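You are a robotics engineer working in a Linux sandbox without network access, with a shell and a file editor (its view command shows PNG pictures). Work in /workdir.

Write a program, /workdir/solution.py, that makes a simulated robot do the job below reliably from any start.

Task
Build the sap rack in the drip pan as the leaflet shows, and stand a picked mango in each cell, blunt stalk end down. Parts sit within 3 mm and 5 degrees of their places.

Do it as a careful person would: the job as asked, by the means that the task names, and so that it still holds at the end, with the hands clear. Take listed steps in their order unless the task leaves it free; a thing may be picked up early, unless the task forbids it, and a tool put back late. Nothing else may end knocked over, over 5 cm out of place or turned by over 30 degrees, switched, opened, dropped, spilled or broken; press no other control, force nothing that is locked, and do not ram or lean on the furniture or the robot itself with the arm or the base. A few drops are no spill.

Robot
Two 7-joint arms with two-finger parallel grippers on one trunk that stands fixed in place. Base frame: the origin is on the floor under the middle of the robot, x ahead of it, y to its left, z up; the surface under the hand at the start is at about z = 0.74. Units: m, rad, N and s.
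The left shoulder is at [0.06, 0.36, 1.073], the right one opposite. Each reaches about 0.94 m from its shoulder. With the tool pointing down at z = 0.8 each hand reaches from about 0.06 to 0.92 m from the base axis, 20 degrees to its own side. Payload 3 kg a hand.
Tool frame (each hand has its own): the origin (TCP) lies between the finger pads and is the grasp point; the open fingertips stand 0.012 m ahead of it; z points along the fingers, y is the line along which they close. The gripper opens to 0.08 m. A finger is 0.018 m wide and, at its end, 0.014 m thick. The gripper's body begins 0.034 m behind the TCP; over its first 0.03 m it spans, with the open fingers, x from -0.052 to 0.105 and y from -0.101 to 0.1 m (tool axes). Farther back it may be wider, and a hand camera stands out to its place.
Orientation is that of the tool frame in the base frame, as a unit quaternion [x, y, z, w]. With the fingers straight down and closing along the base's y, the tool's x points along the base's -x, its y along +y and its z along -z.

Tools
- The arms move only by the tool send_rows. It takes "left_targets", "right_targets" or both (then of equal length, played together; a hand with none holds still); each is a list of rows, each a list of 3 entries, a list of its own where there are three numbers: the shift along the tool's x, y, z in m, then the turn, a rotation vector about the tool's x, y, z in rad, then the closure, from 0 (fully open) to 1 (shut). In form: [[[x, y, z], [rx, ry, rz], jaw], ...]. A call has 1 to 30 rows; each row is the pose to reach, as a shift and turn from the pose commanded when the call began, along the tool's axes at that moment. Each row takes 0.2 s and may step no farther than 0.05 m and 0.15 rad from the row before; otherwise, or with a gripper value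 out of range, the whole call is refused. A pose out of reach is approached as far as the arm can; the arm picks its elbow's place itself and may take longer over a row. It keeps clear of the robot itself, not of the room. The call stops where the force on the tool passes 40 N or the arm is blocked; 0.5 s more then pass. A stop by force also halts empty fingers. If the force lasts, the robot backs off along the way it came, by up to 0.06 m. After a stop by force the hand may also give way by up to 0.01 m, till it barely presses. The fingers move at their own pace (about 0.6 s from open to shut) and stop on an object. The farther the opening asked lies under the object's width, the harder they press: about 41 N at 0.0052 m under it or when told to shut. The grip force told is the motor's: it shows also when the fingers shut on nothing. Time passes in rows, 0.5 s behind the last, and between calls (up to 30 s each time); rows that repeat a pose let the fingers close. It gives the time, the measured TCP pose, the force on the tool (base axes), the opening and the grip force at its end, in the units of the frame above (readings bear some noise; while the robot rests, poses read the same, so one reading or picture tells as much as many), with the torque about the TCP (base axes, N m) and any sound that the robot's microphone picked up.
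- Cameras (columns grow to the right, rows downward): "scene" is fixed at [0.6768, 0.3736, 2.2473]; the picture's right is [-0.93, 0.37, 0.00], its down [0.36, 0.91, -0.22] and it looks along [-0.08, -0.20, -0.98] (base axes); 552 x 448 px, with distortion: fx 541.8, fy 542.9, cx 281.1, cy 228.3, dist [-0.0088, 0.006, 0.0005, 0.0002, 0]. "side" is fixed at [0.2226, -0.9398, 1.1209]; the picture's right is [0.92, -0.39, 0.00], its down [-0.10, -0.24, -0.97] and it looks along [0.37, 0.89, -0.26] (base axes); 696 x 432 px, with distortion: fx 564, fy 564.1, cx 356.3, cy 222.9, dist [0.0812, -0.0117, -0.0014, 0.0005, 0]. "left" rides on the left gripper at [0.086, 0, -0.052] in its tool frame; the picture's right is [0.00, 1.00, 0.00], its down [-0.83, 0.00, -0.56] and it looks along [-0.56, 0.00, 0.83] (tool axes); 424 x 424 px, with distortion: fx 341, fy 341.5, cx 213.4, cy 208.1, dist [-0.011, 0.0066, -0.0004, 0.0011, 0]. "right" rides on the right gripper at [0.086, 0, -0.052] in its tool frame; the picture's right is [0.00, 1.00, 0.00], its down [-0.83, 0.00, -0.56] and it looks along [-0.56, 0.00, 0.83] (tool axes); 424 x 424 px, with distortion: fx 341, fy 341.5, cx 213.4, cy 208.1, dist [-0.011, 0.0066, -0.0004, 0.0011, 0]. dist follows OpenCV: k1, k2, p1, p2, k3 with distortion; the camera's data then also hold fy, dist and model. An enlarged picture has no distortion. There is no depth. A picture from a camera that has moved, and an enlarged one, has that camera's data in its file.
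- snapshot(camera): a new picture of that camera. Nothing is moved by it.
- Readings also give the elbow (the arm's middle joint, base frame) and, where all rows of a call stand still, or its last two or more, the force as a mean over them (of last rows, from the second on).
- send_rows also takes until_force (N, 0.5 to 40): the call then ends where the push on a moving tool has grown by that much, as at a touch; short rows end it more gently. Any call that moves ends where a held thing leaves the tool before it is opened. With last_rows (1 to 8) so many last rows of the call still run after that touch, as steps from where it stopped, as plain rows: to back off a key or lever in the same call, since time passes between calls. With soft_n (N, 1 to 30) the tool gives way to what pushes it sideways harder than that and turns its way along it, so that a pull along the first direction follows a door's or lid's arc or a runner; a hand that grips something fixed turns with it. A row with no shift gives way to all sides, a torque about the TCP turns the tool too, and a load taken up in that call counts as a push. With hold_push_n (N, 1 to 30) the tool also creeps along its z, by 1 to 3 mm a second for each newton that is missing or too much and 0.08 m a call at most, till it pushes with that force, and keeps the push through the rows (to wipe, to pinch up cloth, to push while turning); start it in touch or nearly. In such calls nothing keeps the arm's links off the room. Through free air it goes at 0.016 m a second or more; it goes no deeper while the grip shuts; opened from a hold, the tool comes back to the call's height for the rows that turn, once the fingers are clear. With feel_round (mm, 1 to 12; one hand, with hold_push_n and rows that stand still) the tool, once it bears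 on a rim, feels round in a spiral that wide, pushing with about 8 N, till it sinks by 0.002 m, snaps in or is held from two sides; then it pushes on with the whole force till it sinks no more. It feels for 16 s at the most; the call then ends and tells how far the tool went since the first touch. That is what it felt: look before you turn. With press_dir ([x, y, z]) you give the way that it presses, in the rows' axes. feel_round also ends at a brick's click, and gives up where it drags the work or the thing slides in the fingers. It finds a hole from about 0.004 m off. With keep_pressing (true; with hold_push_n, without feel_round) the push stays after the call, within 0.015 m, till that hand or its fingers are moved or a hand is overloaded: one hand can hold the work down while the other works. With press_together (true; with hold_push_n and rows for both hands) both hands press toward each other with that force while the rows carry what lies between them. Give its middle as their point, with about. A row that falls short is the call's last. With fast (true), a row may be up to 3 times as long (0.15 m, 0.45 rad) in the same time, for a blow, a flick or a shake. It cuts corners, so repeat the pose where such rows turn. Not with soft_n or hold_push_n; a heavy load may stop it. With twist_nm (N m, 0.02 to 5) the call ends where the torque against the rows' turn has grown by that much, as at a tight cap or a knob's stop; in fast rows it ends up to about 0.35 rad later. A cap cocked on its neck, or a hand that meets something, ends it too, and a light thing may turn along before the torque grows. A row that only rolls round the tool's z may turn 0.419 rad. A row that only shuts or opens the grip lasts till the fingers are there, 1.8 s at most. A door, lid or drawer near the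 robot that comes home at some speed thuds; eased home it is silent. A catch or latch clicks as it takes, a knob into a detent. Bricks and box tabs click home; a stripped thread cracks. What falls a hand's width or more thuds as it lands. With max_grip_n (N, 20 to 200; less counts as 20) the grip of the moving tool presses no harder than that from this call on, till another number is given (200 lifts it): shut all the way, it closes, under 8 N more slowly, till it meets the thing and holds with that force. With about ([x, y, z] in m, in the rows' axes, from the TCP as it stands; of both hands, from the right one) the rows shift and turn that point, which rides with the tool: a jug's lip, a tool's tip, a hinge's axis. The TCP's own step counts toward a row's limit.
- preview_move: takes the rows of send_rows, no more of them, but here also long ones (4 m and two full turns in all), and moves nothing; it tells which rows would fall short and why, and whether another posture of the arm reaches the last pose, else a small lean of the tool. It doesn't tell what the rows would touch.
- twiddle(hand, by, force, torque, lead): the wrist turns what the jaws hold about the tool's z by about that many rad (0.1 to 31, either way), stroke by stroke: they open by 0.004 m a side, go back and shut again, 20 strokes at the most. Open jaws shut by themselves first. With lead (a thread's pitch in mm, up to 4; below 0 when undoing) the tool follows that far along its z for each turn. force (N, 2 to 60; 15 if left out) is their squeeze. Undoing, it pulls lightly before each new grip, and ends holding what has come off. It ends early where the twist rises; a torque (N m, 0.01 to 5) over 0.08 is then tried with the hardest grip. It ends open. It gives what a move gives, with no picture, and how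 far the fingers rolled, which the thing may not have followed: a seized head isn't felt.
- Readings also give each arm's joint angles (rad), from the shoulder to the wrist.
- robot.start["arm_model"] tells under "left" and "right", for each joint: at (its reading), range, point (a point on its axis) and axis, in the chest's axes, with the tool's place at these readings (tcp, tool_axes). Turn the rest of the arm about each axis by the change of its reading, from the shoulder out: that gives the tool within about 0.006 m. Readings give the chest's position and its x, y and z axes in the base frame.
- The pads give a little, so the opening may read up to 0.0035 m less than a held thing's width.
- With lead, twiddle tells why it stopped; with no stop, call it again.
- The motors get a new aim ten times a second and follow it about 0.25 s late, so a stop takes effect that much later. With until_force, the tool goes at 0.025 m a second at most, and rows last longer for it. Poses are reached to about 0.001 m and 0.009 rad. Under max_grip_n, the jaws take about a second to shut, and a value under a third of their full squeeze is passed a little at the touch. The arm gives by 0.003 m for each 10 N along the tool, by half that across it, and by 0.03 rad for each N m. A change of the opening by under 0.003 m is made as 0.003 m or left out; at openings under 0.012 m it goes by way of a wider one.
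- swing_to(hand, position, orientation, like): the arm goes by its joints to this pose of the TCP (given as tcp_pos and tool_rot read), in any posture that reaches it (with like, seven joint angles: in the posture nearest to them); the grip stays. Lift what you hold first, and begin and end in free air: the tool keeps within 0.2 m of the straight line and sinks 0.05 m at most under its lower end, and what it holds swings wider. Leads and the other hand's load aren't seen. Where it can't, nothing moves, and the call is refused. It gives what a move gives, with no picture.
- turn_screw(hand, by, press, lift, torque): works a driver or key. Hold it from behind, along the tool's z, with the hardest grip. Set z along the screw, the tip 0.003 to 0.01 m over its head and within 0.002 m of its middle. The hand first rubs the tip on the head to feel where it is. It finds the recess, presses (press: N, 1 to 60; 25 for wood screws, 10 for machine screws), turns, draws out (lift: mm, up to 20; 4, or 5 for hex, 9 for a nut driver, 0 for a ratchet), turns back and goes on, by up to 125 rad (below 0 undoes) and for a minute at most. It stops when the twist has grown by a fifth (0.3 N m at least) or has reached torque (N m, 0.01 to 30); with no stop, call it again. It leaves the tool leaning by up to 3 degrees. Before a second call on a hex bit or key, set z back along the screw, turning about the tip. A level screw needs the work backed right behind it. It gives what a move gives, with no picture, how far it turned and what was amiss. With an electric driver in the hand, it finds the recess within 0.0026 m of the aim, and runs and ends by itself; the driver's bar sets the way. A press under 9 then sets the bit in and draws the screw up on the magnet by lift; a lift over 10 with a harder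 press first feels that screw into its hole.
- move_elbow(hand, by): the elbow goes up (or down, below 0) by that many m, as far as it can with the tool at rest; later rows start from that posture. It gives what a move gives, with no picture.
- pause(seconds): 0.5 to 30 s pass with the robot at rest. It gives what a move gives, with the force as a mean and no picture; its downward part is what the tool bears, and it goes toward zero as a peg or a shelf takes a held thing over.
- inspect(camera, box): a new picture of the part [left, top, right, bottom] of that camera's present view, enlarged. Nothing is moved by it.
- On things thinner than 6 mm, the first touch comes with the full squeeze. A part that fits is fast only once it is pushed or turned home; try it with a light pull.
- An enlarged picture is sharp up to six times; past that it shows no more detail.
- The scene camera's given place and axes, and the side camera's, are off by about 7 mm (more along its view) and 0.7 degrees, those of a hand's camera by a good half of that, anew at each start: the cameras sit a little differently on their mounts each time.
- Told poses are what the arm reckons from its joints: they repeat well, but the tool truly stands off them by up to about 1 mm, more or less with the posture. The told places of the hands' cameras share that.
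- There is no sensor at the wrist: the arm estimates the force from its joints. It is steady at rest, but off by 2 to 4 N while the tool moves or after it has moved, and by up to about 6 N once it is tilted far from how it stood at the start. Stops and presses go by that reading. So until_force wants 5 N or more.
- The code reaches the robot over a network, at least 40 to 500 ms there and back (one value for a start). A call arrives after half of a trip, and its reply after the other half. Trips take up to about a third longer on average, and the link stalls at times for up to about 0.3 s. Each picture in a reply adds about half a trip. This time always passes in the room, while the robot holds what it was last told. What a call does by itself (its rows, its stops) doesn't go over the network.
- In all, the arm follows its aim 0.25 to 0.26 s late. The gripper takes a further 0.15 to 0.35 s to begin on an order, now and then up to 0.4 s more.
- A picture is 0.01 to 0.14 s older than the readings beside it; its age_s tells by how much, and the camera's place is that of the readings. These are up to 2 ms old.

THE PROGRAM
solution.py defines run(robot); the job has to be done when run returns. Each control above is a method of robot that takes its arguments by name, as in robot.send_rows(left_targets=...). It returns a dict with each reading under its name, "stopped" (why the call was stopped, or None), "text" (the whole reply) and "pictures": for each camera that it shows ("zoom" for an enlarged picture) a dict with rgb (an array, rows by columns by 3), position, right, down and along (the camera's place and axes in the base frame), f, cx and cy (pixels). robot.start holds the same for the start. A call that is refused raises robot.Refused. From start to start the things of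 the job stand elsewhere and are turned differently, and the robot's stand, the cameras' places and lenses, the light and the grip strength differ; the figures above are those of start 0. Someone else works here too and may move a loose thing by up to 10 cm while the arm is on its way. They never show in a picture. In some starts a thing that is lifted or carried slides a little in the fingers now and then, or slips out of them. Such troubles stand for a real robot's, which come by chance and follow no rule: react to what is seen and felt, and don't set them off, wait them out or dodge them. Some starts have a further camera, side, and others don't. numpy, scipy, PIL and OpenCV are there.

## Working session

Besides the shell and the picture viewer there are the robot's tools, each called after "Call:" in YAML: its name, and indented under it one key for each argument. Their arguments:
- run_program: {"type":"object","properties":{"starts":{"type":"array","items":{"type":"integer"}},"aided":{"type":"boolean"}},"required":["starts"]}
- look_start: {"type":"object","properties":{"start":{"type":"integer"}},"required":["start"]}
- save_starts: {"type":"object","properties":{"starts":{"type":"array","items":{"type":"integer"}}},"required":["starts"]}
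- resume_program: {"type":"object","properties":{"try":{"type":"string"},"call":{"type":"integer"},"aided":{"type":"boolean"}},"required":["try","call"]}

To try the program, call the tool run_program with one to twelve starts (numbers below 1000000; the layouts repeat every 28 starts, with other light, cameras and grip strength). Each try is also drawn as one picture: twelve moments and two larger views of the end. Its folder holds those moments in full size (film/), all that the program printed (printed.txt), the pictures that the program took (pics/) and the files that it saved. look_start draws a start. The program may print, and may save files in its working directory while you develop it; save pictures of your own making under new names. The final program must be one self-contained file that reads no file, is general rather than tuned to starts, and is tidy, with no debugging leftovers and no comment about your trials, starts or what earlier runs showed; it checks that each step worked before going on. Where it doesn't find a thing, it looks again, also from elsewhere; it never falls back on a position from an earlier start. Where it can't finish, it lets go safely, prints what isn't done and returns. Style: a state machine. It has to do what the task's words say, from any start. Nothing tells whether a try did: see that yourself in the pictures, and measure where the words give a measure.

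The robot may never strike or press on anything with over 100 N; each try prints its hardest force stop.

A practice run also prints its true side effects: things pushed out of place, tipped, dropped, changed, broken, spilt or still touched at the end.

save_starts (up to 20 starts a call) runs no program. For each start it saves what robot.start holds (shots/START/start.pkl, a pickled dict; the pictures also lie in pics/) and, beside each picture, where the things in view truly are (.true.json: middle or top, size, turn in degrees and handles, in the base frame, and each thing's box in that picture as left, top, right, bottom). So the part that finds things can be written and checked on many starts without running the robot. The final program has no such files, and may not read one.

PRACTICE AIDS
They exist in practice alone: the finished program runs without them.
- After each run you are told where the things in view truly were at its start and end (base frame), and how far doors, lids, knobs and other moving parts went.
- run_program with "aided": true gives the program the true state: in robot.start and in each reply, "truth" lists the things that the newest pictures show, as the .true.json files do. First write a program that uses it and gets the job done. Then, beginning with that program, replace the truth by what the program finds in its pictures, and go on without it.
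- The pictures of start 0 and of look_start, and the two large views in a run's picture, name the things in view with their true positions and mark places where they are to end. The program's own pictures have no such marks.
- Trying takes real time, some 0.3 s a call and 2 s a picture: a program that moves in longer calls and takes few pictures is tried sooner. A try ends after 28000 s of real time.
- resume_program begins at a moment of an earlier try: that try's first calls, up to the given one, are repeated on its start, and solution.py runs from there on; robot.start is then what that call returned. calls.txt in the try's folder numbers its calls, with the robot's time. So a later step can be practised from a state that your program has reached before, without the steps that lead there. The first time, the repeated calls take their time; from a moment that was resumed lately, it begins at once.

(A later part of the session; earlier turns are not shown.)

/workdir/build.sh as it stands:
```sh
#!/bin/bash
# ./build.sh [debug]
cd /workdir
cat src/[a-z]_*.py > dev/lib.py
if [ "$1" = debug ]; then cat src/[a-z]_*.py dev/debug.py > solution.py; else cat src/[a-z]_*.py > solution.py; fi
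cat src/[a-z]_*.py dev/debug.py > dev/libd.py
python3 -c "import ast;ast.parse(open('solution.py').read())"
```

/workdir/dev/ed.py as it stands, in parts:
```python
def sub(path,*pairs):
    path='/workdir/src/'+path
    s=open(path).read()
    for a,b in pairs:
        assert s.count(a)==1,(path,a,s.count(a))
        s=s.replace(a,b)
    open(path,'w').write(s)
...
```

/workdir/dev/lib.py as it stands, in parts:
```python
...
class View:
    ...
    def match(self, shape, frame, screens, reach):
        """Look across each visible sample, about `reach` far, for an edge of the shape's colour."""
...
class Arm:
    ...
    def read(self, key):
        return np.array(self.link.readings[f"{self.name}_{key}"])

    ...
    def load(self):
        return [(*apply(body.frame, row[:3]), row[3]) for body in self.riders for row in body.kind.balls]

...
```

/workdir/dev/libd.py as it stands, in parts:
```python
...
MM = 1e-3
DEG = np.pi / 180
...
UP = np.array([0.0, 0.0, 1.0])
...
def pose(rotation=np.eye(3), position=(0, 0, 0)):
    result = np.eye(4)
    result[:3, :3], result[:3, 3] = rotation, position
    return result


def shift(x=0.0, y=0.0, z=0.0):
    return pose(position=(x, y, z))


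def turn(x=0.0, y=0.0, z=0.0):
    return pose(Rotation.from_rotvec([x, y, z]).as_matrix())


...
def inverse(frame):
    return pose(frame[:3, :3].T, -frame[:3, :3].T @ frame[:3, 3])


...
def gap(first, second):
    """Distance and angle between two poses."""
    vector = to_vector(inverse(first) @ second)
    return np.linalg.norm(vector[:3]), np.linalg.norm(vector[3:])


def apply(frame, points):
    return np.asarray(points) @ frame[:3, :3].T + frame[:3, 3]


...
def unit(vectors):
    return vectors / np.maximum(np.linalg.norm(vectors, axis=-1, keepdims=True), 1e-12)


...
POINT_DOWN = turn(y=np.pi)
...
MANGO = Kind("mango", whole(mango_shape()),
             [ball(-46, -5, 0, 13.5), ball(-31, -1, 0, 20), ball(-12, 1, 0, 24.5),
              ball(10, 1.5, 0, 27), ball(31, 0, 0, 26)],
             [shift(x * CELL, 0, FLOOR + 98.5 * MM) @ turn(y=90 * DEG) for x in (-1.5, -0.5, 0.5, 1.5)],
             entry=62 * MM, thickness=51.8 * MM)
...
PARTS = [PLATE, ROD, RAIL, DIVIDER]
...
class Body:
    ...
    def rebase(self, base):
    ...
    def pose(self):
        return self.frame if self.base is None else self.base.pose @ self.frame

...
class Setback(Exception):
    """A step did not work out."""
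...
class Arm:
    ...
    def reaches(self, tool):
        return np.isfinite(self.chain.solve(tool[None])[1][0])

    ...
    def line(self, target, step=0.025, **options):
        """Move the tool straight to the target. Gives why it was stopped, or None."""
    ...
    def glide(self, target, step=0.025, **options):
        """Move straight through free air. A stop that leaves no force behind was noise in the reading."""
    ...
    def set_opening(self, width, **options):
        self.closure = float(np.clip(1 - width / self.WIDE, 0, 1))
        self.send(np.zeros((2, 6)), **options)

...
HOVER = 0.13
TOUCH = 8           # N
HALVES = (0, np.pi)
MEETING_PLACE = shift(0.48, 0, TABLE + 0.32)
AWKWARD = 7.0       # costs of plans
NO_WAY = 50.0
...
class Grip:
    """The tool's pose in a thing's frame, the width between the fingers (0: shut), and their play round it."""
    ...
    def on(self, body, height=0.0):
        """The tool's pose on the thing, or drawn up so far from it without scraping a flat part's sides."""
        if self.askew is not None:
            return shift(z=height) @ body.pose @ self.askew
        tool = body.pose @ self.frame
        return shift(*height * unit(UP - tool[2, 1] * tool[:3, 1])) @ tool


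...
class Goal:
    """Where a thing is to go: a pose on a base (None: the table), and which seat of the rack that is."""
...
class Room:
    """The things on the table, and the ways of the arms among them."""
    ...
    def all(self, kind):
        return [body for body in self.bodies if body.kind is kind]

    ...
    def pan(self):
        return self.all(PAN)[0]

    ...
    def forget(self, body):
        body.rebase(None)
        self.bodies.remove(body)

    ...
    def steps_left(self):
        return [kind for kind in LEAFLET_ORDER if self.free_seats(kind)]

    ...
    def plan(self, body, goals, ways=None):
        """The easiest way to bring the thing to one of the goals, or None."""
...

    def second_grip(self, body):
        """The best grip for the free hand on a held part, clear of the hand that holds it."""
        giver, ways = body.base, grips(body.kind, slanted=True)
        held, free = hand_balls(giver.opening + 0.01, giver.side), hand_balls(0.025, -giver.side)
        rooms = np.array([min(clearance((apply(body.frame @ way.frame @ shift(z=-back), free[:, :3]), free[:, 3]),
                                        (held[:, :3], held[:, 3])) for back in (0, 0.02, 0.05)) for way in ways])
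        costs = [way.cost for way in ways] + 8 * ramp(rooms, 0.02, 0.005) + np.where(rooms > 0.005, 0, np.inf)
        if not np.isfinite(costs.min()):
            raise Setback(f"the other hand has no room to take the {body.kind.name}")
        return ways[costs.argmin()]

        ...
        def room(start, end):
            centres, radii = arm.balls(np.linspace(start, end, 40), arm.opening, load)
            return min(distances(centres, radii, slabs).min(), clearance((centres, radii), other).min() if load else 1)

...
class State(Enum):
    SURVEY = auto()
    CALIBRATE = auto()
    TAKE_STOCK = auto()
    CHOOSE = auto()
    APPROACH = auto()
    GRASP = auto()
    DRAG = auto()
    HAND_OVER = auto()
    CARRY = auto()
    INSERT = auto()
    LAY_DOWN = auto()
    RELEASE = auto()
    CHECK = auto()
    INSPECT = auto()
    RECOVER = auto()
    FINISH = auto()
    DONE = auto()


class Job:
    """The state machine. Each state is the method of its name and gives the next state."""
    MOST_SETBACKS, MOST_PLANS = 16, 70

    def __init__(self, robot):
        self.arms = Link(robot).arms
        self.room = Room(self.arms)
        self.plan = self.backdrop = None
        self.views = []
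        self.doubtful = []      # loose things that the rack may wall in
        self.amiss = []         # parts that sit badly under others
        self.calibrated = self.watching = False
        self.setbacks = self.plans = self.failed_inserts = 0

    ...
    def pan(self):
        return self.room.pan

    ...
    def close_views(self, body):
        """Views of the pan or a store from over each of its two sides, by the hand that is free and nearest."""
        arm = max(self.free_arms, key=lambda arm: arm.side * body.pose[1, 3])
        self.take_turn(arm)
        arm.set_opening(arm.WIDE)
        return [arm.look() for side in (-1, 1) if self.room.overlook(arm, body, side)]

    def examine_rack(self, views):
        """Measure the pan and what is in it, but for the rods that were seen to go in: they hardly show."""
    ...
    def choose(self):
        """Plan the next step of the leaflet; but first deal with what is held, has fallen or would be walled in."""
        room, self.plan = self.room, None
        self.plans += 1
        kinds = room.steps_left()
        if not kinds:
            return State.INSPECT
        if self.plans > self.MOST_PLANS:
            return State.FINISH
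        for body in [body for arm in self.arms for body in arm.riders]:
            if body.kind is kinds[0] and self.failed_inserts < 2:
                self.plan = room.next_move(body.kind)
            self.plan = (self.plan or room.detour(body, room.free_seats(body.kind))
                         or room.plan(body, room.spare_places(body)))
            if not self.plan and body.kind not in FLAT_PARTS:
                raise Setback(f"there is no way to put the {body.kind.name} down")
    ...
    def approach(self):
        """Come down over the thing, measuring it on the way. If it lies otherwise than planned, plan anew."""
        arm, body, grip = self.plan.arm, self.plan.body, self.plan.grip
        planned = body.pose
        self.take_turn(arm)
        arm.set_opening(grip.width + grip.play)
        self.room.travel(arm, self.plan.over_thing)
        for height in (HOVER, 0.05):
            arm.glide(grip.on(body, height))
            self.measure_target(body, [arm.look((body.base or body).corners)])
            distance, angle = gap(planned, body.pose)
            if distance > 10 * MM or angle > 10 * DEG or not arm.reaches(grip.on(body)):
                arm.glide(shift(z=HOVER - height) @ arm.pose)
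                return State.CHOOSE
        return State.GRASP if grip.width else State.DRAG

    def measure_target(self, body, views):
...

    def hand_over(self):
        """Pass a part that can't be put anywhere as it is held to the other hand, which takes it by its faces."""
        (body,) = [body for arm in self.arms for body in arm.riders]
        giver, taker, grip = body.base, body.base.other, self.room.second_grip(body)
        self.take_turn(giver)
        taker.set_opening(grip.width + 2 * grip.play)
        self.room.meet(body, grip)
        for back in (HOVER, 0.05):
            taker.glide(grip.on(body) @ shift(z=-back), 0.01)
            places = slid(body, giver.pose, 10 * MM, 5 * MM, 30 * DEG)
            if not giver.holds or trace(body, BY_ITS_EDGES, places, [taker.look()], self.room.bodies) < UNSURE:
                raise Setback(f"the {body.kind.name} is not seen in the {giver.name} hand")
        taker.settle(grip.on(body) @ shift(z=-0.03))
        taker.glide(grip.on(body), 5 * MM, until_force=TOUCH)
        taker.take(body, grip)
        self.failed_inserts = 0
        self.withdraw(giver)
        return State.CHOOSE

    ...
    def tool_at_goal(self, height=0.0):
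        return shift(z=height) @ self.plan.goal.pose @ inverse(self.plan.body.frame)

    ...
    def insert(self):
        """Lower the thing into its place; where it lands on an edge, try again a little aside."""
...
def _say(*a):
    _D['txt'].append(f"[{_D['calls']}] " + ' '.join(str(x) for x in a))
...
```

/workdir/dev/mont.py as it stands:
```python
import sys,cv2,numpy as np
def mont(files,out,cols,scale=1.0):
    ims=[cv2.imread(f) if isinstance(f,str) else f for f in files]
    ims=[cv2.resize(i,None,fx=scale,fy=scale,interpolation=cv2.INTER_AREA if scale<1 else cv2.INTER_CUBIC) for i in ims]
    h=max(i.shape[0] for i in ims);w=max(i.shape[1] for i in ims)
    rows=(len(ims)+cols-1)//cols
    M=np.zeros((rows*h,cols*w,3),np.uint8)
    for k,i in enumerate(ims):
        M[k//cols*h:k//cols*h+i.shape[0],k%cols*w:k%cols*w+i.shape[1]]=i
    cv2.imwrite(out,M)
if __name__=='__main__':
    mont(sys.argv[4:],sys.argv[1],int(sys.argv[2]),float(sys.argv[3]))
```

```bash
cd /workdir && python3 - <<'E'
import glob,json,numpy as np
run='runs/074_start264'
L=open(run+'/calls.txt').read().split('\n')
ins=[int(l.split()[0]) for l in L if l.endswith('inspect')]
F=sorted(glob.glob(run+'/pics/*_zoom.png'),key=lambda f:int(f.split('/')[-1].split('_')[0]))
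print(len(ins),len(F))
for c,f in list(zip(ins,F))[-42:]:
    p=json.load(open(f[:-3]+'json')); print(c,f.split('/')[-1][:3],np.round(p['position'],2).tolist(),round(p['f']),end=' | ')
E
```

```text
139 139
426 469 [0.7, 0.06, 0.93] 550 | 428 471 [0.7, 0.06, 0.85] 427 | 446 490 [0.62, 0.19, 1.08] 339 | 447 491 [0.27, 0.06, 1.03] 463 | 449 493 [0.62, 0.19, 1.03] 339 | 450 494 [0.27, 0.06, 1.03] 579 | 458 502 [0.62, 0.19, 1.09] 339 | 459 503 [0.27, 0.06, 1.03] 767 | 463 507 [0.48, 0.13, 1.06] 339 | 469 514 [0.82, -0.28, 0.98] 624 | 471 516 [0.82, -0.28, 0.9] 412 | 488 533 [0.32, 0.4, 1.27] 339 | 490 536 [0.59, 0.4, 1.27] 339 | 492 538 [0.59, 0.14, 1.27] 339 | 494 540 [0.32, 0.14, 1.27] 339 | 498 544 [0.33, -0.32, 1.27] 339 | 500 546 [0.6, -0.32, 1.27] 339 | 502 548 [0.33, -0.06, 1.27] 339 | 507 553 [0.75, 0.11, 1.09] 339 | 510 556 [0.45, 0.14, 1.09] 339 | 515 562 [0.65, -0.17, 0.9] 662 | 517 564 [0.65, -0.17, 0.82] 429 | 535 582 [0.57, 0.02, 1.09] 339 | 536 583 [0.68, 0.35, 1.03] 466 | 545 593 [0.6, 0.0, 1.09] 339 | 546 594 [0.68, 0.35, 1.03] 469 | 548 596 [0.6, 0.0, 1.04] 339 | 549 597 [0.68, 0.35, 1.03] 586 | 557 605 [0.6, 0.01, 1.1] 339 | 558 606 [0.68, 0.35, 1.03] 780 | 561 609 [0.46, -0.01, 1.06] 339 | 565 614 [0.59, -0.4, 0.92] 542 | 567 616 [0.59, -0.4, 0.85] 421 | 585 634 [0.57, -0.1, 1.08] 339 | 586 635 [0.32, 0.09, 1.11] 487 | 588 637 [0.57, -0.1, 1.03] 339 | 589 638 [0.32, 0.09, 1.11] 616 | 597 647 [0.57, -0.11, 1.08] 339 | 598 648 [0.32, 0.09, 1.11] 834 | 602 652 [0.46, -0.01, 1.06] 339 | 607 657 [0.75, 0.11, 1.09] 339 | 610 660 [0.45, 0.14, 1.09] 339 | 
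```

```bash
cd /workdir && P=runs/074_start264/pics; python3 dev/mont.py pics/m264.png 4 0.8 $P/471_zoom.png $P/490_zoom.png $P/491_zoom.png $P/493_zoom.png $P/494_zoom.png $P/502_zoom.png $P/503_zoom.png $P/507_zoom.png $P/553_zoom.png $P/556_zoom.png $P/609_zoom.png $P/652_zoom.png; sed -n '426,490p' runs/074_start264/calls.txt | awk '{printf "%s:%s:%s ", $1,$2,$4}'
```

```text
426:603.9:inspect 427:605.4:send_rows 428:605.5:inspect 429:606.6:send_rows 430:607.4:send_rows 431:608.1:send_rows 432:610.3:send_rows 433:611.1:send_rows 434:611.8:send_rows 435:612.6:send_rows 436:615.2:send_rows 437:617.0:send_rows 438:618.6:send_rows 439:619.9:swing_to 440:624.0:swing_to 441:624.9:swing_to 442:625.7:send_rows 443:627.3:send_rows 444:630.1:swing_to 445:632.5:swing_to 446:632.6:inspect 447:632.7:inspect 448:634.6:send_rows 449:634.6:inspect 450:634.7:inspect 451:636.3:send_rows 452:637.0:send_rows 453:637.8:send_rows 454:643.8:send_rows 455:644.9:send_rows 456:647.3:send_rows 457:648.7:send_rows 458:648.7:inspect 459:648.8:inspect 460:652.0:swing_to 461:654.2:swing_to 462:657.0:swing_to 463:657.1:inspect 464:663.8:swing_to 465:665.2:send_rows 466:668.2:swing_to 467:670.3:swing_to 468:671.8:send_rows 469:671.9:inspect 470:673.4:send_rows 471:673.5:inspect 472:674.6:send_rows 473:675.4:send_rows 474:676.1:send_rows 475:678.3:send_rows 476:679.1:send_rows 477:679.8:send_rows 478:680.6:send_rows 479:682.3:send_rows 480:684.1:send_rows 481:685.6:send_rows 482:686.9:swing_to 483:690.7:swing_to 484:692.8:swing_to 485:694.6:swing_to 486:696.0:send_rows 487:698.4:swing_to 488:698.4:inspect 489:701.0:swing_to 490:701.0:inspect 
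```

View /workdir/pics/m264.png

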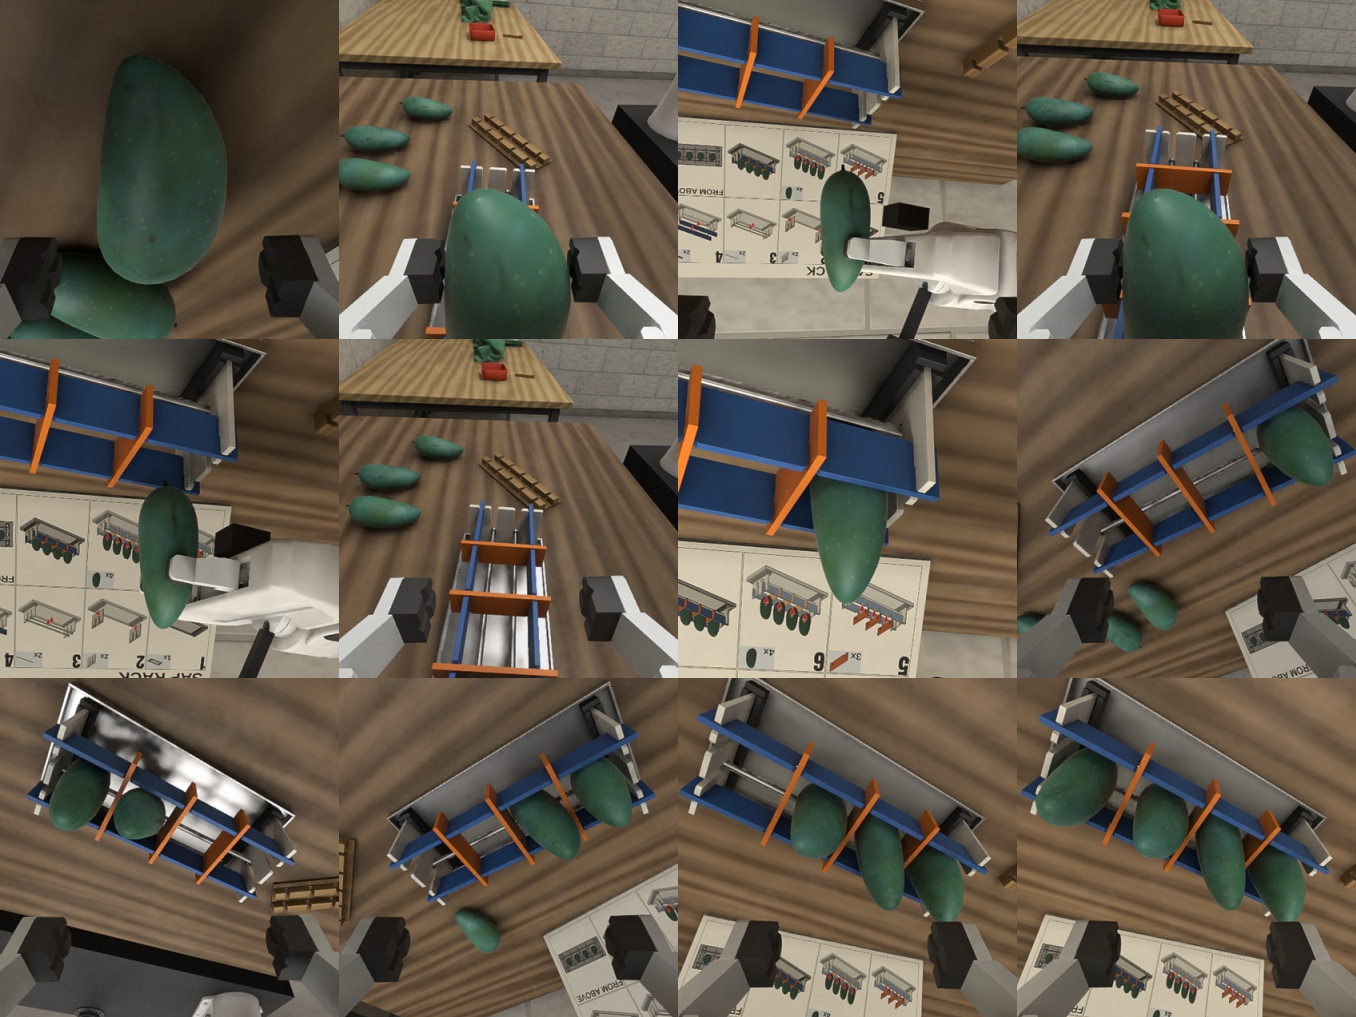

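```bash
cd /workdir; cat dev/stA.py dev/stB.py dev/sab2.py; sed -n '/^def leaning/,/^$/p' src/*.py; grep -n "MANGO = \|GRIPPED_MANGO = " -A4 src/b_shapes.py | head -30
```

```text
# ---- practice only: calibrate at a resumed start and save the state
_run0 = run
def run(robot):
    st = _pickle.load(open(f'/workdir/shots/{START}/start.pkl', 'rb'))
    now = robot.start; robot.start = {**st, **{k: v for k, v in now.items() if k != 'pictures'}}
    Job.choose = lambda self: State.DONE
    _run0(robot)
    job = _D['job']; B = job.room.bodies
    _pickle.dump(dict(arms={a.name: (a.mount, a.cast) for a in job.arms},
                      bodies=[(b.kind.name, b.frame, B.index(b.base) if b.base else None) for b in B]), open('state.pkl', 'wb'))

# ---- practice only: go on from a saved state, with SEATED = {kind: seats} and one LOST part
_run0 = run
def run(robot):
    st = _pickle.load(open(f'/workdir/shots/{START}/start.pkl', 'rb')); F = _pickle.load(open(f'/workdir/dev/st{START}.pkl', 'rb'))
    now = robot.start; robot.start = {**st, **{k: v for k, v in now.items() if k != 'pictures'}}
    K = {k.name: k for k in LEAFLET_ORDER + FIXTURES}
    init = Job.__init__
    def _init(self, robot):
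        init(self, robot)
        for a in self.arms: a.mount, a.cast = F['arms'][a.name]
        B = [Body(K[k], f) for k, f, _ in F['bodies']]
        for b, (_, _, base) in zip(B, F['bodies']):
            if base is not None: b.base = B[base]; b.base.riders.append(b)
        self.room.bodies = B; self.calibrated = True
        setup(self.room)
    Job.__init__ = _init
    _run0(robot)
def setup(room):
    pan = room.pan
    for kind in (PLATE, ROD):
        for i, b in enumerate(room.all(kind)): b.rebase(pan); b.frame = kind.seats[i]; b.seat = i
    a, b = room.all(RAIL); a.rebase(pan)
    a.seat = int(np.argmax([apply(pan.pose, f[:3, 3])[0] for f in RAIL.seats])); a.frame = RAIL.seats[a.seat]
    room.forget(b)


# ---- practice only: mangoes slip out over the rack (own cell, or another free one)
_ins0 = Job.insert
_rng = np.random.default_rng(int(_time.time() * 1e3) % 2 ** 31)
_Z = dict(n=0)
_str0 = Room.straightening
def _str(self, mango):
    p = _str0(self, mango)
    _say('NOTE slumped', mango.seat, f'{np.degrees(np.arccos(-mango.frame[2, 0])):.0f}', 'no way' if p is None else '')
    return p
Room.straightening = _str
def _ins(self):
    arm, body, goal = self.plan.arm, self.plan.body, self.plan.goal
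    if body.kind is not MANGO or _Z['n'] >= 3: return _ins0(self)
    _Z['n'] += 1
    other = [s for s in self.room.free_seats(MANGO) if abs(s - goal.seat) == 1]
    step = (other[0] - goal.seat) * CELL if _Z['n'] == 2 and other and WRONG else 0
    d = _rng.uniform(0, 2 * np.pi); foot = shift(*goal.pose[:3, 3] + 0.03 * UP)
    t = shift(*step * self.pan.pose[:3, 0]) @ foot @ turn(6 * DEG * np.cos(d), 6 * DEG * np.sin(d), _rng.uniform(-25, 25) * DEG) @ inverse(foot) @ self.tool_at_goal(0.09)
    if arm.reaches(t): arm.line(shift(z=0.04) @ t); arm.line(t, 5 * MM, until_force=TOUCH)
    _say('NOTE SABOTAGE', goal.seat, step)
    c = arm.closure
    arm.set_opening(arm.opening + 0.016); arm.set_opening(arm.WIDE * (1 - c))
    raise Setback('test drop')
Job.insert = _ins
Job.MOST_LEAN = 11 * DEG
WRONG = True
def leaning(body):
    """The same for a mango that leans in its cell."""
    foot = shift(*body.pose[:3, 3] - 0.035 * UP)
    frames = [foot @ turn(x, y) @ inverse(foot) @ body.pose for x, y in grid(*[span(21 * DEG, 7 * DEG)] * 2)]
    return frames, grid(*[span(4 * MM, 2 * MM)] * 3), 2 * MM

234:MANGO = Kind("mango", whole(mango_shape()),
235-             [ball(-46, -5, 0, 13.5), ball(-31, -1, 0, 20), ball(-12, 1, 0, 24.5),
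236-              ball(10, 1.5, 0, 27), ball(31, 0, 0, 26)],
237-             [shift(x * CELL, 0, FLOOR + 98.5 * MM) @ turn(y=90 * DEG) for x in (-1.5, -0.5, 0.5, 1.5)],
238-             entry=62 * MM, thickness=51.8 * MM)
239:GRIPPED_MANGO = replace(MANGO, pieces=whole(mango_shape(squash=0.955)))
240-PAN = Kind("drip pan", whole(*pan_shapes()),
241-           [slab(-165, 165, -66, 66, 0, 3.5), slab(-165, 165, -66, -63, 0, 16), slab(-165, 165, 63, 66, 0, 16),
242-            slab(128, 165, -63, 63, 0, 26), slab(-165, -128, -63, 63, 0, 26)])
243-STAND = Kind("plate stand", [], [slab(-35, 35, -105, 105, 0, 8), slab(-28, -12, -105, 105, 0, 20),
```

```bash
cd /workdir && python3 - <<'E'
import sys; sys.path.insert(0,'/workdir/dev')
from ed import *
sub('e_room.py',('''    def second_grip(self, body):
''','''    def set_upright(self, mango):
        """Plan to push the tip of a mango that has slumped in its cell back, with the fingers as a fork.

        The push goes a little past the middle, so that the cell's wall levers the foot back under the tip.
        """
        neck = apply(mango.pose, (-40 * MM, -4 * MM, 0))
        way = ((self.pan.pose @ MANGO.seats[mango.seat])[:3, 3] - neck) * (1, 1, 0)
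        forks = [shift(*neck) @ turn(z=np.arctan2(way[1], way[0]) + off * DEG) @ shift(-33 * MM, 0, 6 * MM)
                 @ POINT_DOWN @ turn(z=flip) for off, flip in product((0, -15, 15, -30, 30), HALVES)]
        ways = [Grip(inverse(mango.pose) @ fork, 0, 16 * MM, i // 2) for i, fork in enumerate(forks)]
        return self.plan(mango, [Goal(None, shift(*way + OVER * unit(way)) @ mango.pose)], ways)

    def second_grip(self, body):
'''),('AWKWARD = 7.0 ','OVER = 18 * MM\nAWKWARD = 7.0 '))
sub('f_job.py',('''    DRAG = auto()
''','''    DRAG = auto()
    NUDGE = auto()
'''),('''    MOST_SETBACKS, MOST_PLANS = 16, 70
''','''    MOST_SETBACKS, MOST_PLANS, MOST_NUDGES = 16, 70, 2
    MOST_LEAN = 16 * DEG
'''),('''        self.amiss = []         # parts that sit badly under others
''','''        self.amiss = []         # parts that sit badly under others
        self.nudged = []        # the seats whose mangoes have been pushed upright, once for each push
'''),('''        kinds = room.steps_left()
        if not kinds:
            return State.INSPECT
''','''        slumped = [body for body in room.all(MANGO) if body.seat is not None and len(self.free_arms) == 2
                   and -body.pose[2, 0] < np.cos(self.MOST_LEAN) and self.nudged.count(body.seat) < self.MOST_NUDGES]
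        self.plan = next(filter(None, map(room.set_upright, slumped)), None)
        if self.plan:
            self.nudged.append(self.plan.body.seat)
            return State.APPROACH
        kinds = room.steps_left()
        if not kinds:
            return State.INSPECT
'''),('''        return State.GRASP if grip.width else State.DRAG
''','''        return State.GRASP if grip.width else State.NUDGE if body.kind is MANGO else State.DRAG
'''),('''    def hand_over(self):
''','''    def nudge(self):
        """Push a slumped mango upright by its tip. Squeezed in its cell, it would bruise."""
        arm, body, grip = self.plan.arm, self.plan.body, self.plan.grip
        arm.glide(grip.on(body), 5 * MM, until_force=TOUCH)
        arm.line(self.plan.goal.pose @ grip.frame, 2.5 * MM, until_force=TOUCH)
        arm.glide(shift(z=HOVER) @ arm.pose, 0.01)
        self.examine_rack(self.close_views(self.pan))
        return State.CHOOSE

    def hand_over(self):
'''))
E
./build.sh debug; (cat dev/libd.py dev/stA.py; echo START=264) > solution.py; tail -32 dev/debug.py | cut -c1-200
```

```text
        if name in ('take_stock',):
            for b in self.room.bodies:
                _say('  ', b.kind.name, b.seat, b.pose[:3, 3] / MM, f"{heading(b.pose)/DEG:.1f}", f"up {b.pose[2,2]:.1f}")
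        return r
    setattr(Job, name, g)
for _s in State:
    if _s is not State.DONE: _wrap(_s.name.lower())
_seat_of = seat_of
def seat_of(body):
    r = _seat_of(body); m = body.kind.corners.mean(axis=0)
    f = min(body.kind.seats, key=lambda f: np.linalg.norm(apply(f, m) - apply(body.frame, m)))
    _say('SEAT' if r is not None else 'OFFSEAT', body.kind.name, r, (apply(body.frame, m) - apply(f, m)) / MM, np.degrees(np.arccos(np.minimum(1, abs((body.frame[:3, :2] * f[:3, :2]).sum(axis=0))))))
    return r
_watch = Room.watch
def _w(self, holder, point):
    r = _watch(self, holder, point)
    if not r: _say('NOWATCH')
    return r
Room.watch = _w
def run(robot):
    try: Job(robot).run()
    except Exception: _say(_tb.format_exc()); raise
    finally:
        if 'truth' in robot.start:
            _T = robot.snapshot(camera='scene')['truth']
            _p = [t for t in _T if t['name'] == 'drip pan']
            if _p:
                _P = inverse(level(*_p[0]['centre'][:2], TABLE, _p[0]['yaw'] * DEG))
                _say('TRUTH', '; '.join(f"{t['name'].split()[-1]} {np.round(apply(_P, t['centre']) / MM).astype(int)} y{(t['yaw'] - _p[0]['yaw'] + 180) % 360 - 180:.0f} t{t['tilt']} h{(t['foot_top_z']
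        open('debug.txt', 'w').write('\n'.join(_D['txt']) + '\n')
        _pickle.dump((robot.start, _D['log']), open('log.pkl', 'wb'))
        _pickle.dump(_D.get('fits'), open('fits.pkl', 'wb'))
```

Call:
save_starts:
  starts: [264]

```text
shots/264: start.pkl, pics/000_scene.true.json, pics/000_right.true.json, pics/000_left.true.json, pics/000_side.true.json
```

```bash
cd /workdir && sed -i "s/        if 'truth' in robot.start:/        if 'truth' in robot.start and 'truth' in robot.snapshot(camera='scene'):/" dev/debug.py && ./build.sh debug && (cat dev/libd.py dev/stA.py; echo START=264) > solution.py
```

```text
(no output)
```

Call:
resume_program:
  try: "074_start264"
  call: 1

```text
start 264: the program ran to its end; ended at 79 s after 40 calls; force stops 0; side effects: none; picture: runs/076_start264/film.png
truly, at the start (base frame, m): drip pan middle [0.593, 0.043, 0.753], turned -97.0 degrees; end plate middle [0.548, -0.332, 0.795], turned 31.0 degrees; end plate middle [0.569, -0.369, 0.795], turned 31.0 degrees; cell divider middle [0.484, -0.224, 0.766], turned 31.0 degrees; cell divider middle [0.505, -0.26, 0.766], turned 31.0 degrees; cell divider middle [0.526, -0.296, 0.766], turned 31.0 degrees; bearer rod middle [0.508, 0.451, 0.761], turned -100.0 degrees; side rail middle [0.591, 0.436, 0.766], turned -100.0 degrees; bearer rod middle [0.549, 0.444, 0.761], turned -100.0 degrees; side rail middle [0.632, 0.429, 0.766], turned -100.0 degrees; picked mango middle [0.774, -0.174, 0.763], turned -6.0 degrees; picked mango middle [0.79, -0.283, 0.763], turned 2.0 degrees; picked mango middle [0.706, -0.41, 0.763], turned -8.0 degrees; picked mango middle [0.754, -0.047, 0.763], turned -67.0 degrees; rail rest middle [0.57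, 0.44, 0.751], turned -100.0 degrees; plate stand middle [0.526, -0.296, 0.75], turned -59.0 degrees
truly, at the end (base frame, m): drip pan middle [0.593, 0.043, 0.753], turned -97.0 degrees; end plate middle [0.548, -0.332, 0.795], turned 31.0 degrees; end plate middle [0.569, -0.369, 0.795], turned 31.0 degrees; cell divider middle [0.484, -0.224, 0.766], turned 31.0 degrees; cell divider middle [0.505, -0.26, 0.766], turned 31.0 degrees; cell divider middle [0.526, -0.296, 0.766], turned 31.0 degrees; bearer rod middle [0.508, 0.451, 0.761], turned -100.0 degrees; side rail middle [0.591, 0.436, 0.766], turned -100.0 degrees; bearer rod middle [0.549, 0.444, 0.761], turned -100.0 degrees; side rail middle [0.632, 0.429, 0.766], turned -100.0 degrees; picked mango middle [0.774, -0.174, 0.763], turned -6.0 degrees; picked mango middle [0.79, -0.283, 0.763], turned 2.0 degrees; picked mango middle [0.706, -0.41, 0.763], turned -8.0 degrees; picked mango middle [0.754, -0.047, 0.763], turned -67.0 degrees
```

```bash
cd /workdir && cp runs/076_start264/state.pkl dev/st264.pkl && cat > dev/stC.py <<'E'

def setup(room):
    pan = room.pan
    for kind in PARTS:
        for i, b in enumerate(room.all(kind)): b.rebase(pan); b.frame = kind.seats[i]; b.seat = i
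    for m in room.all(MANGO):
        if m.pose[1, 3] > -0.1 or -0.33 < m.pose[1, 3] < -0.24: room.forget(m)
E
cat > dev/sab3.py <<'E'

# ---- practice only: mangoes slip out over their cells
_ins0 = Job.insert
_rng = np.random.default_rng(int(_time.time() * 1e3) % 2 ** 31)
_Z = dict(n=0)
_lean = lambda m: f'{np.degrees(np.arccos(-m.pose[2, 0])):.0f}'
_str0 = Room.set_upright
def _str(self, mango):
    p = _str0(self, mango)
    d = -mango.frame[:2, 0]
    _say('NOTE slumped', mango.seat, _lean(mango), f'az{np.degrees(np.arctan2(d[1], d[0])):.0f}', 'no way' if p is None else f'cost {p.cost:.1f}')
    return p
Room.set_upright = _str
_nud0 = Job.nudge
def _nud(self):
    body = self.plan.body; r = _nud0(self)
    _say('NOTE after', body.seat, _lean(body), 'all', *[_lean(m) for m in self.room.all(MANGO) if m.base is self.pan])
    return r
Job.nudge = _nud
def _ins(self):
    arm, body, goal = self.plan.arm, self.plan.body, self.plan.goal
    if body.kind is not MANGO or _Z['n'] >= DROPS: return _ins0(self)
    _Z['n'] += 1
    d = _rng.uniform(0, 2 * np.pi); foot = shift(*goal.pose[:3, 3] - 0.01 * UP); tilt = _rng.uniform(8, 18) * DEG
    t = foot @ turn(tilt * np.cos(d), tilt * np.sin(d), _rng.uniform(-35, 35) * DEG) @ inverse(foot) @ self.tool_at_goal(0.075)
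    if arm.reaches(t): arm.line(shift(z=0.04) @ t); arm.line(t, 5 * MM, until_force=TOUCH)
    _say('NOTE SABOTAGE', goal.seat)
    c = arm.closure
    arm.set_opening(arm.opening + 0.016); arm.set_opening(arm.WIDE * (1 - c))
    raise Setback('test drop')
Job.insert = _ins
E
(cat dev/libd.py dev/stB.py dev/stC.py dev/sab3.py; echo "START=264; DROPS=2; Job.MOST_LEAN=12*DEG") > solution.py
```

```text
(no output)
```

Call:
resume_program:
  try: "074_start264"
  call: 486

```text
start 264: the program ran to its end; ended at 1312 s after 325 calls; force stops 0; side effects: none; picture: runs/077_start264/film.png
truly, at the start (base frame, m): drip pan middle [0.593, 0.043, 0.753], turned -97.0 degrees; end plate middle [0.548, -0.332, 0.795], turned 31.0 degrees; end plate middle [0.569, -0.369, 0.795], turned 31.0 degrees; cell divider middle [0.484, -0.224, 0.766], turned 31.0 degrees; cell divider middle [0.505, -0.26, 0.766], turned 31.0 degrees; cell divider middle [0.526, -0.296, 0.766], turned 31.0 degrees; bearer rod middle [0.508, 0.451, 0.761], turned -100.0 degrees; side rail middle [0.591, 0.436, 0.766], turned -100.0 degrees; bearer rod middle [0.549, 0.444, 0.761], turned -100.0 degrees; side rail middle [0.632, 0.429, 0.766], turned -100.0 degrees; picked mango middle [0.774, -0.174, 0.763], turned -6.0 degrees; picked mango middle [0.79, -0.283, 0.763], turned 2.0 degrees; picked mango middle [0.706, -0.41, 0.763], turned -8.0 degrees; picked mango middle [0.754, -0.047, 0.763], turned -67.0 degrees; rail rest middle [0.57, 0.44, 0.751], turned -100.0 degrees; plate stand middle [0.526, -0.296, 0.75], turned -59.0 degrees
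truly, at the end (base frame, m): drip pan middle [0.593, 0.043, 0.753], turned -97.0 degrees; end plate middle [0.611, 0.179, 0.792], turned 173.0 degrees; end plate middle [0.574, -0.094, 0.792], turned -8.0 degrees; cell divider middle [0.602, 0.111, 0.822], turned 172.0 degrees; cell divider middle [0.592, 0.042, 0.822], turned 172.0 degrees; cell divider middle [0.583, -0.026, 0.822], turned -8.0 degrees; bearer rod middle [0.61, 0.04, 0.784], turned -98.0 degrees; side rail middle [0.627, 0.038, 0.822], turned -98.0 degrees; bearer rod middle [0.575, 0.044, 0.784], turned -98.0 degrees; side rail middle [0.558, 0.047, 0.822], turned -98.0 degrees; picked mango middle [0.583, -0.07, 0.841], turned 128.0 degrees; picked mango middle [0.59, 0.071, 0.837], turned 66.0 degrees; picked mango middle [0.583, 0.016, 0.839], turned -44.0 degrees; picked mango middle [0.602, 0.147, 0.841], turned -9.0 degrees
insert: test drop
insert: test drop
The rack is built and the mangoes stand in it.
```

```bash
cd /workdir && grep -n "NOTE\|SETBACK\|SEAT mango" runs/077_start264/debug.txt | cut -c1-150 | uniq -f1 | head -60; python3 - <<'E'
import pickle,numpy as np,re
st,log=pickle.load(open('/workdir/runs/077_start264/log.pkl','rb'))
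L=open('/workdir/runs/077_start264/debug.txt').read().split('\n')
for l in L:
    m=re.match(r'\[(\d+)\] == nudge',l)
    if m:
        i=int(m[1]); print('nudge',i)
        for c,k,r in log[i-1:i+5]:
            if c=='send_rows':
                h='left' if 'left_targets' in k else 'right'
                print('  ',np.round(np.array(r[h+'_tcp_pos'])*1e3),np.round(r[h+'_force'],1),r['stopped'])
E
```

```text
72:[27] SEAT mango 2 [ 8.35 -6.59 -4.38] [26.68 43.93]
83:[27] SEAT mango 3 [ 0.53  4.62 -1.2 ] [5.73 5.75]
110:[27] NOTE slumped 2 27 az-44 cost 0.3
165:[43] SEAT mango 2 [-8.78 -9.03 -1.95] [23.19 53.01]
176:[43] SEAT mango 3 [ 1.71  4.93 -1.13] [5.57 6.23]
177:[43] NOTE after 2 24 all 24 5
179:[43] NOTE slumped 2 24 az-101 cost 0.2
232:[59] SEAT mango 2 [ 9.36 -4.79 -6.59] [27.99 37.38]
243:[59] SEAT mango 3 [ 0.98  4.78 -1.14] [6.08 6.25]
244:[59] NOTE after 2 28 all 28 5
268:[97] NOTE SABOTAGE 1
324:[128] OFFSEAT mango None [ 9.02 -5.36 -6.33] [28.76 37.72]
335:[128] SEAT mango 3 [ 0.75  5.17 -1.33] [5.15 5.34]
356:[128] SEAT mango 1 [-12.57  -4.92  -6.99] [25.8  34.03]
367:[128] OFFSEAT mango None [ 8.99 -5.37 -6.37] [28.71 38.21]
390:[128] NOTE slumped 1 26 az-162 cost 0.3
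399:[135] NOTE slumped 1 31 az-164 cost 0.3
451:[151] OFFSEAT mango None [ 8.98 -5.56 -5.99] [28.37 36.35]
462:[151] SEAT mango 3 [ 0.51  4.97 -0.97] [5.69 5.89]
473:[151] SEAT mango 1 [10.68  0.21 -3.23] [11.45 17.18]
474:[151] NOTE after 1 12 all 29 5 12
512:[208] NOTE SABOTAGE 0
567:[240] SEAT mango 3 [ 0.7   4.89 -1.23] [5.46 5.47]
578:[240] SEAT mango 1 [10.61  9.81 -5.2 ] [18.36 21.72]
589:[240] SEAT mango 0 [ 6.47 -6.21 -2.57] [22.01 34.41]
622:[240] NOTE slumped 0 22 az-69 cost 0.4
677:[256] SEAT mango 3 [ 1.3   5.   -1.08] [5.28 5.57]
679:[256] SEAT mango 1 [10.65  9.7  -4.75] [17.78 21.79]
690:[256] SEAT mango 0 [-9.98 -5.17 -2.52] [16.75 31.14]
691:[256] NOTE after 0 17 all 5 18 17
693:[256] NOTE slumped 0 17 az-142 cost 0.2
748:[318] SEAT mango 2 [-8.83  7.37 -5.74] [17.18 35.88]
797:[324] SEAT mango 3 [ 1.63  3.72 -2.49] [ 7.69 16.21]
808:[324] SEAT mango 1 [ 9.77  9.8  -5.13] [17.34 20.33]
810:[324] SEAT mango 0 [-10.25  -5.12  -2.88] [16.14 22.6 ]
821:[324] SEAT mango 2 [-8.81  6.79 -6.82] [18.31 36.59]
nudge 34
   [640. 114. 882.] [0.4 0.  1.1] None
   [617.  94. 884.] [1.3 1.1 4.1] stopped in row 16 (left hand): the force on the tool changed by as much as was asked; the commanded pose now lies on the row's line, as far along as the tool got
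   [ 616.   93. 1013.] [0.  0.7 0. ] None
   [ 616.   92. 1013.] [-0.5 -0.8  1. ] None
nudge 49
   [644.  41. 882.] [-0.2  0.3  0.7] None
   [610.  67. 886.] [ 0.8 -1.6  3.2] None
   [ 610.   68. 1015.] [ 0.3 -0.2  0. ] None
   [ 610.   68. 1015.] [ 0.3 -0.2  0. ] None
nudge 141
   [599. -51. 878.] [-1.8  0.6 -0.4] None
   [592.  -5. 879.] [ 0.1 -0.9  2. ] None
   [ 592.   -5. 1009.] [ 0.7  0.2 -1.4] None
   [ 592.   -5. 1009.] [ 0.7  0.2 -1.5] None
nudge 247
   [621. -28. 885.] [-0.5  0.6  0.7] None
   [596. -49. 888.] [1.1 1.8 2. ] stopped in row 16 (left hand): the force on the tool changed by as much as was asked; the commanded pose now lies on the row's line, as far along as the tool got
   [ 596.  -50. 1018.] [-0.4  0.5  0.2] None
   [ 596.  -50. 1018.] [-0.6  0.5  0.2] None
```

```bash
cd /workdir && cat > dev/x9.py <<'E'

# ---- practice only: a series of nudges of different lengths on whatever leans most
_Q = dict(i=0)
_ch0 = Job.choose
def _choose(self):
    global OVER
    ms = [m for m in self.room.all(MANGO) if m.base is self.pan]
    for m in ms:
        m.seat = int(np.argmin([gap(f, m.frame)[0] for f in MANGO.seats]))
    m = max(ms, key=lambda m: m.pose[2, 0])
    if _Q['i'] >= len(SERIES): return State.DONE
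    OVER = (SERIES[_Q['i']] if -m.pose[2, 0] < np.cos(14 * DEG) else 36) * MM; _Q['i'] += 1
    _say('NOTE over', OVER / MM)
    self.plan = self.room.set_upright(m)
    return State.APPROACH if self.plan else State.DONE
Job.choose = _choose
E
(cat dev/libd.py dev/stB.py dev/stC.py dev/sab3.py dev/x9.py; echo "START=264; DROPS=0; SERIES=[6,6,10,10,2,2,13,13,8,8,24,6]") > solution.py
```

```text
(no output)
```

Call:
resume_program:
  try: "074_start264"
  call: 486

```text
start 264: the program ran to its end; ended at 937 s after 107 calls; force stops 0; side effects: none; picture: runs/078_start264/film.png
truly, at the start (base frame, m): drip pan middle [0.593, 0.043, 0.753], turned -97.0 degrees; end plate middle [0.548, -0.332, 0.795], turned 31.0 degrees; end plate middle [0.569, -0.369, 0.795], turned 31.0 degrees; cell divider middle [0.484, -0.224, 0.766], turned 31.0 degrees; cell divider middle [0.505, -0.26, 0.766], turned 31.0 degrees; cell divider middle [0.526, -0.296, 0.766], turned 31.0 degrees; bearer rod middle [0.508, 0.451, 0.761], turned -100.0 degrees; side rail middle [0.591, 0.436, 0.766], turned -100.0 degrees; bearer rod middle [0.549, 0.444, 0.761], turned -100.0 degrees; side rail middle [0.632, 0.429, 0.766], turned -100.0 degrees; picked mango middle [0.774, -0.174, 0.763], turned -6.0 degrees; picked mango middle [0.79, -0.283, 0.763], turned 2.0 degrees; picked mango middle [0.706, -0.41, 0.763], turned -8.0 degrees; picked mango middle [0.754, -0.047, 0.763], turned -67.0 degrees; rail rest middle [0.57, 0.44, 0.751], turned -100.0 degrees; plate stand middle [0.526, -0.296, 0.75], turned -59.0 degrees
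truly, at the end (base frame, m): drip pan middle [0.593, 0.043, 0.753], turned -97.0 degrees; end plate middle [0.612, 0.18, 0.792], turned 173.0 degrees; end plate middle [0.576, -0.093, 0.792], turned -7.0 degrees; cell divider middle [0.603, 0.112, 0.822], turned 173.0 degrees; cell divider middle [0.594, 0.044, 0.821], turned 173.0 degrees; cell divider middle [0.585, -0.025, 0.821], turned -8.0 degrees; bearer rod middle [0.611, 0.04, 0.784], turned -97.0 degrees; side rail middle [0.629, 0.04, 0.821], turned -97.0 degrees; bearer rod middle [0.576, 0.044, 0.784], turned -97.0 degrees; side rail middle [0.559, 0.048, 0.821], turned -97.0 degrees; picked mango middle [0.774, -0.174, 0.763], turned -6.0 degrees; picked mango middle [0.601, 0.083, 0.836], turned -100.0 degrees; picked mango middle [0.706, -0.41, 0.763], turned -8.0 degrees; picked mango middle [0.603, 0.148, 0.841], turned -19.0 degrees
```

```bash
cd /workdir && grep "NOTE\|SETBACK" runs/078_start264/debug.txt | cut -c1-100
```

```text
[27] NOTE over 6.0
[27] NOTE slumped 2 28 az-49 cost 0.3
[43] NOTE after 2 21 all 21 6
[43] NOTE over 6.0
[43] NOTE slumped 2 21 az-77 cost 0.3
[59] NOTE after 2 25 all 25 5
[59] NOTE over 10.0
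[59] NOTE slumped 2 25 az-46 cost 0.3
[75] NOTE after 2 23 all 23 6
[75] NOTE over 10.0
[75] NOTE slumped 2 23 az-32 cost 0.4
[91] NOTE after 2 18 all 18 5
[91] NOTE over 2.0
[91] NOTE slumped 2 18 az-21 cost 3.3
[107] NOTE after 2 19 all 19 6
[107] NOTE over 2.0
[107] NOTE slumped 2 19 az-1 no way
```

```bash
cd /workdir && cp runs/src_073_backup/*.py src/ && ./build.sh && md5sum solution.py runs/final_v4.py; python3 dev/rp.py 077_start264 | fold -w 220; sed -n '691,750p' runs/077_start264/debug.txt | grep -v "fit[0-9]" | cut -c1-170; grep -c . runs/05[0-2]_start*/debug.txt | head -3; for r in runs/05[0-2]_start*; do grep -h "OFFSEAT mango" $r/debug.txt | uniq -f1 | wc -l; done | tr '\n' ' '
```

```text
0fa9224d6ca6278223ee1874dc68ac69  solution.py
0fa9224d6ca6278223ee1874dc68ac69  runs/final_v4.py
077_start264 <[27] slumped 2 27 az-44 cost 0.3> manNl(63,-60,up,az29) ~nud <[43] after 2 24 all 24 5> <[43] slumped 2 24 az-101 cost 0.2> manNl(66,-58,un,az45) <[59] after 2 28 all 28 5> man1r(26,-15,un,az-45) {f200 man 
0.86 6,1,-4,-2,6,6} man1r(32,-22,un,az-45) <[97] SABOTAGE 1> <[128] OFFSEAT mango None [ 9.02 -5.36 -6.33] [28.76 37.72]> <[128] OFFSEAT mango None [ 8.99 -5.37 -6.37] [28.71 38.21]> <[128] slumped 1 26 az-162 cost 0.3> 
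manNl(64,-60,un,az26) <[135] slumped 1 31 az-164 cost 0.3> manNl(59,-62,un,az13) <[151] OFFSEAT mango None [ 8.98 -5.56 -5.99] [28.37 36.35]> <[151] after 1 12 all 29 5 12> manNr(36,-26,un,az140) ~lay man0r(5,-19,up,az-9
0) {f370 man 0.85 3,1,-2,3,-0,1} <[208] SABOTAGE 0> <[240] slumped 0 22 az-69 cost 0.4> manNl(68,-57,up,az-40) ~nud <[256] after 0 17 all 5 18 17> <[256] slumped 0 17 az-142 cost 0.2> manNr(73,-55,up,az-35) man2l(48,-15,
un,az120) {f515 man 0.72 3,0,1,-4,-0,4} {f517 man 0.72 0,0,0,-4,3,4} man2l(47,-18,un,az120) L17

[256] NOTE after 0 17 all 5 18 17
[256] == choose cpu 117s real 633s
[256] NOTE slumped 0 17 az-142 cost 0.2
[256] plan right mango seat None cost 0.2 lean 73 x -55 camx -0.3 az -35 [ 0.37  0.2   0.13  1.96 -0.03  0.99 -1.43]
[256] == approach cpu 117s real 633s
[258] right at [ 300.4 -579.9 1180. ] F [-0.3  1.5 -2.3] w 0.0156 g 0.0
[264] == choose cpu 119s real 642s
[264] plan left mango seat 2 cost 1.4 lean 48 x -15 camx 0.7 az 120 [ 0.29  0.12  0.13  2.2   1.11  0.59 -1.61]
[264] == approach cpu 119s real 643s
[266] left at [ 299.7  580.1 1180.1] F [-0.8 -0.4  1.1] w 0.066 g 0.0
[271] == grasp cpu 120s real 647s
[275] left at [392.7 113.7 759.8] F [-0.5  0.2  0.8] w 0.066 g 0.1
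[279] left at [392.4 113.3 759.2] F [0.9 2.  0.2] w 0.0498 g 9.8
[280] left at [393.1 113.3 784.8] F [ 0.2  1.7 -2.1] w 0.0498 g 9.8
[281] == carry cpu 120s real 652s
[287] right at [ 300.1 -579.8 1180.1] F [-0.1  0.5  0.2] w 0.0796 g 0.0
[291] == choose cpu 121s real 662s
[291] plan left mango seat 2 cost 0.8 lean 47 x -18 camx 0.7 az 120 [ 0.28  0.12  0.13  2.19  1.09  0.63 -1.75]
[291] == carry cpu 122s real 663s
[298] right at [ 299.9 -580.3 1179.6] F [-0.9  0.8 -0.1] w 0.0796 g 0.0
[302] == insert cpu 123s real 674s
[309] left at [596.2  76.6 884.4] F [ 0.1  0.5 -1. ] w 0.0493 g 8.0
[309] == release cpu 124s real 681s
[310] left at [596.4  76.8 884.3] F [-0.2 -0.2  0.6] w 0.0593 g 0.1
[311] left at [596.6  77.2 925. ] F [-0.1 -0.3 -0.5] w 0.0593 g 0.0
[312] == check cpu 124s real 683s
[318] SEAT mango 2 [-8.83  7.37 -5.74] [17.18 35.88]
[318] mango in pan [28.04  6.53 98.03] axis [ 0.29 -0.07 -0.96] lean 17
[318] == choose cpu 129s real 691s
runs/050_start168/debug.txt:1389
runs/050_start170/debug.txt:1483
runs/050_start172/debug.txt:1298
0 0 2 0 1 0 0 0 0 0 0 0 0 0 0 0 0 0 0 0 
```

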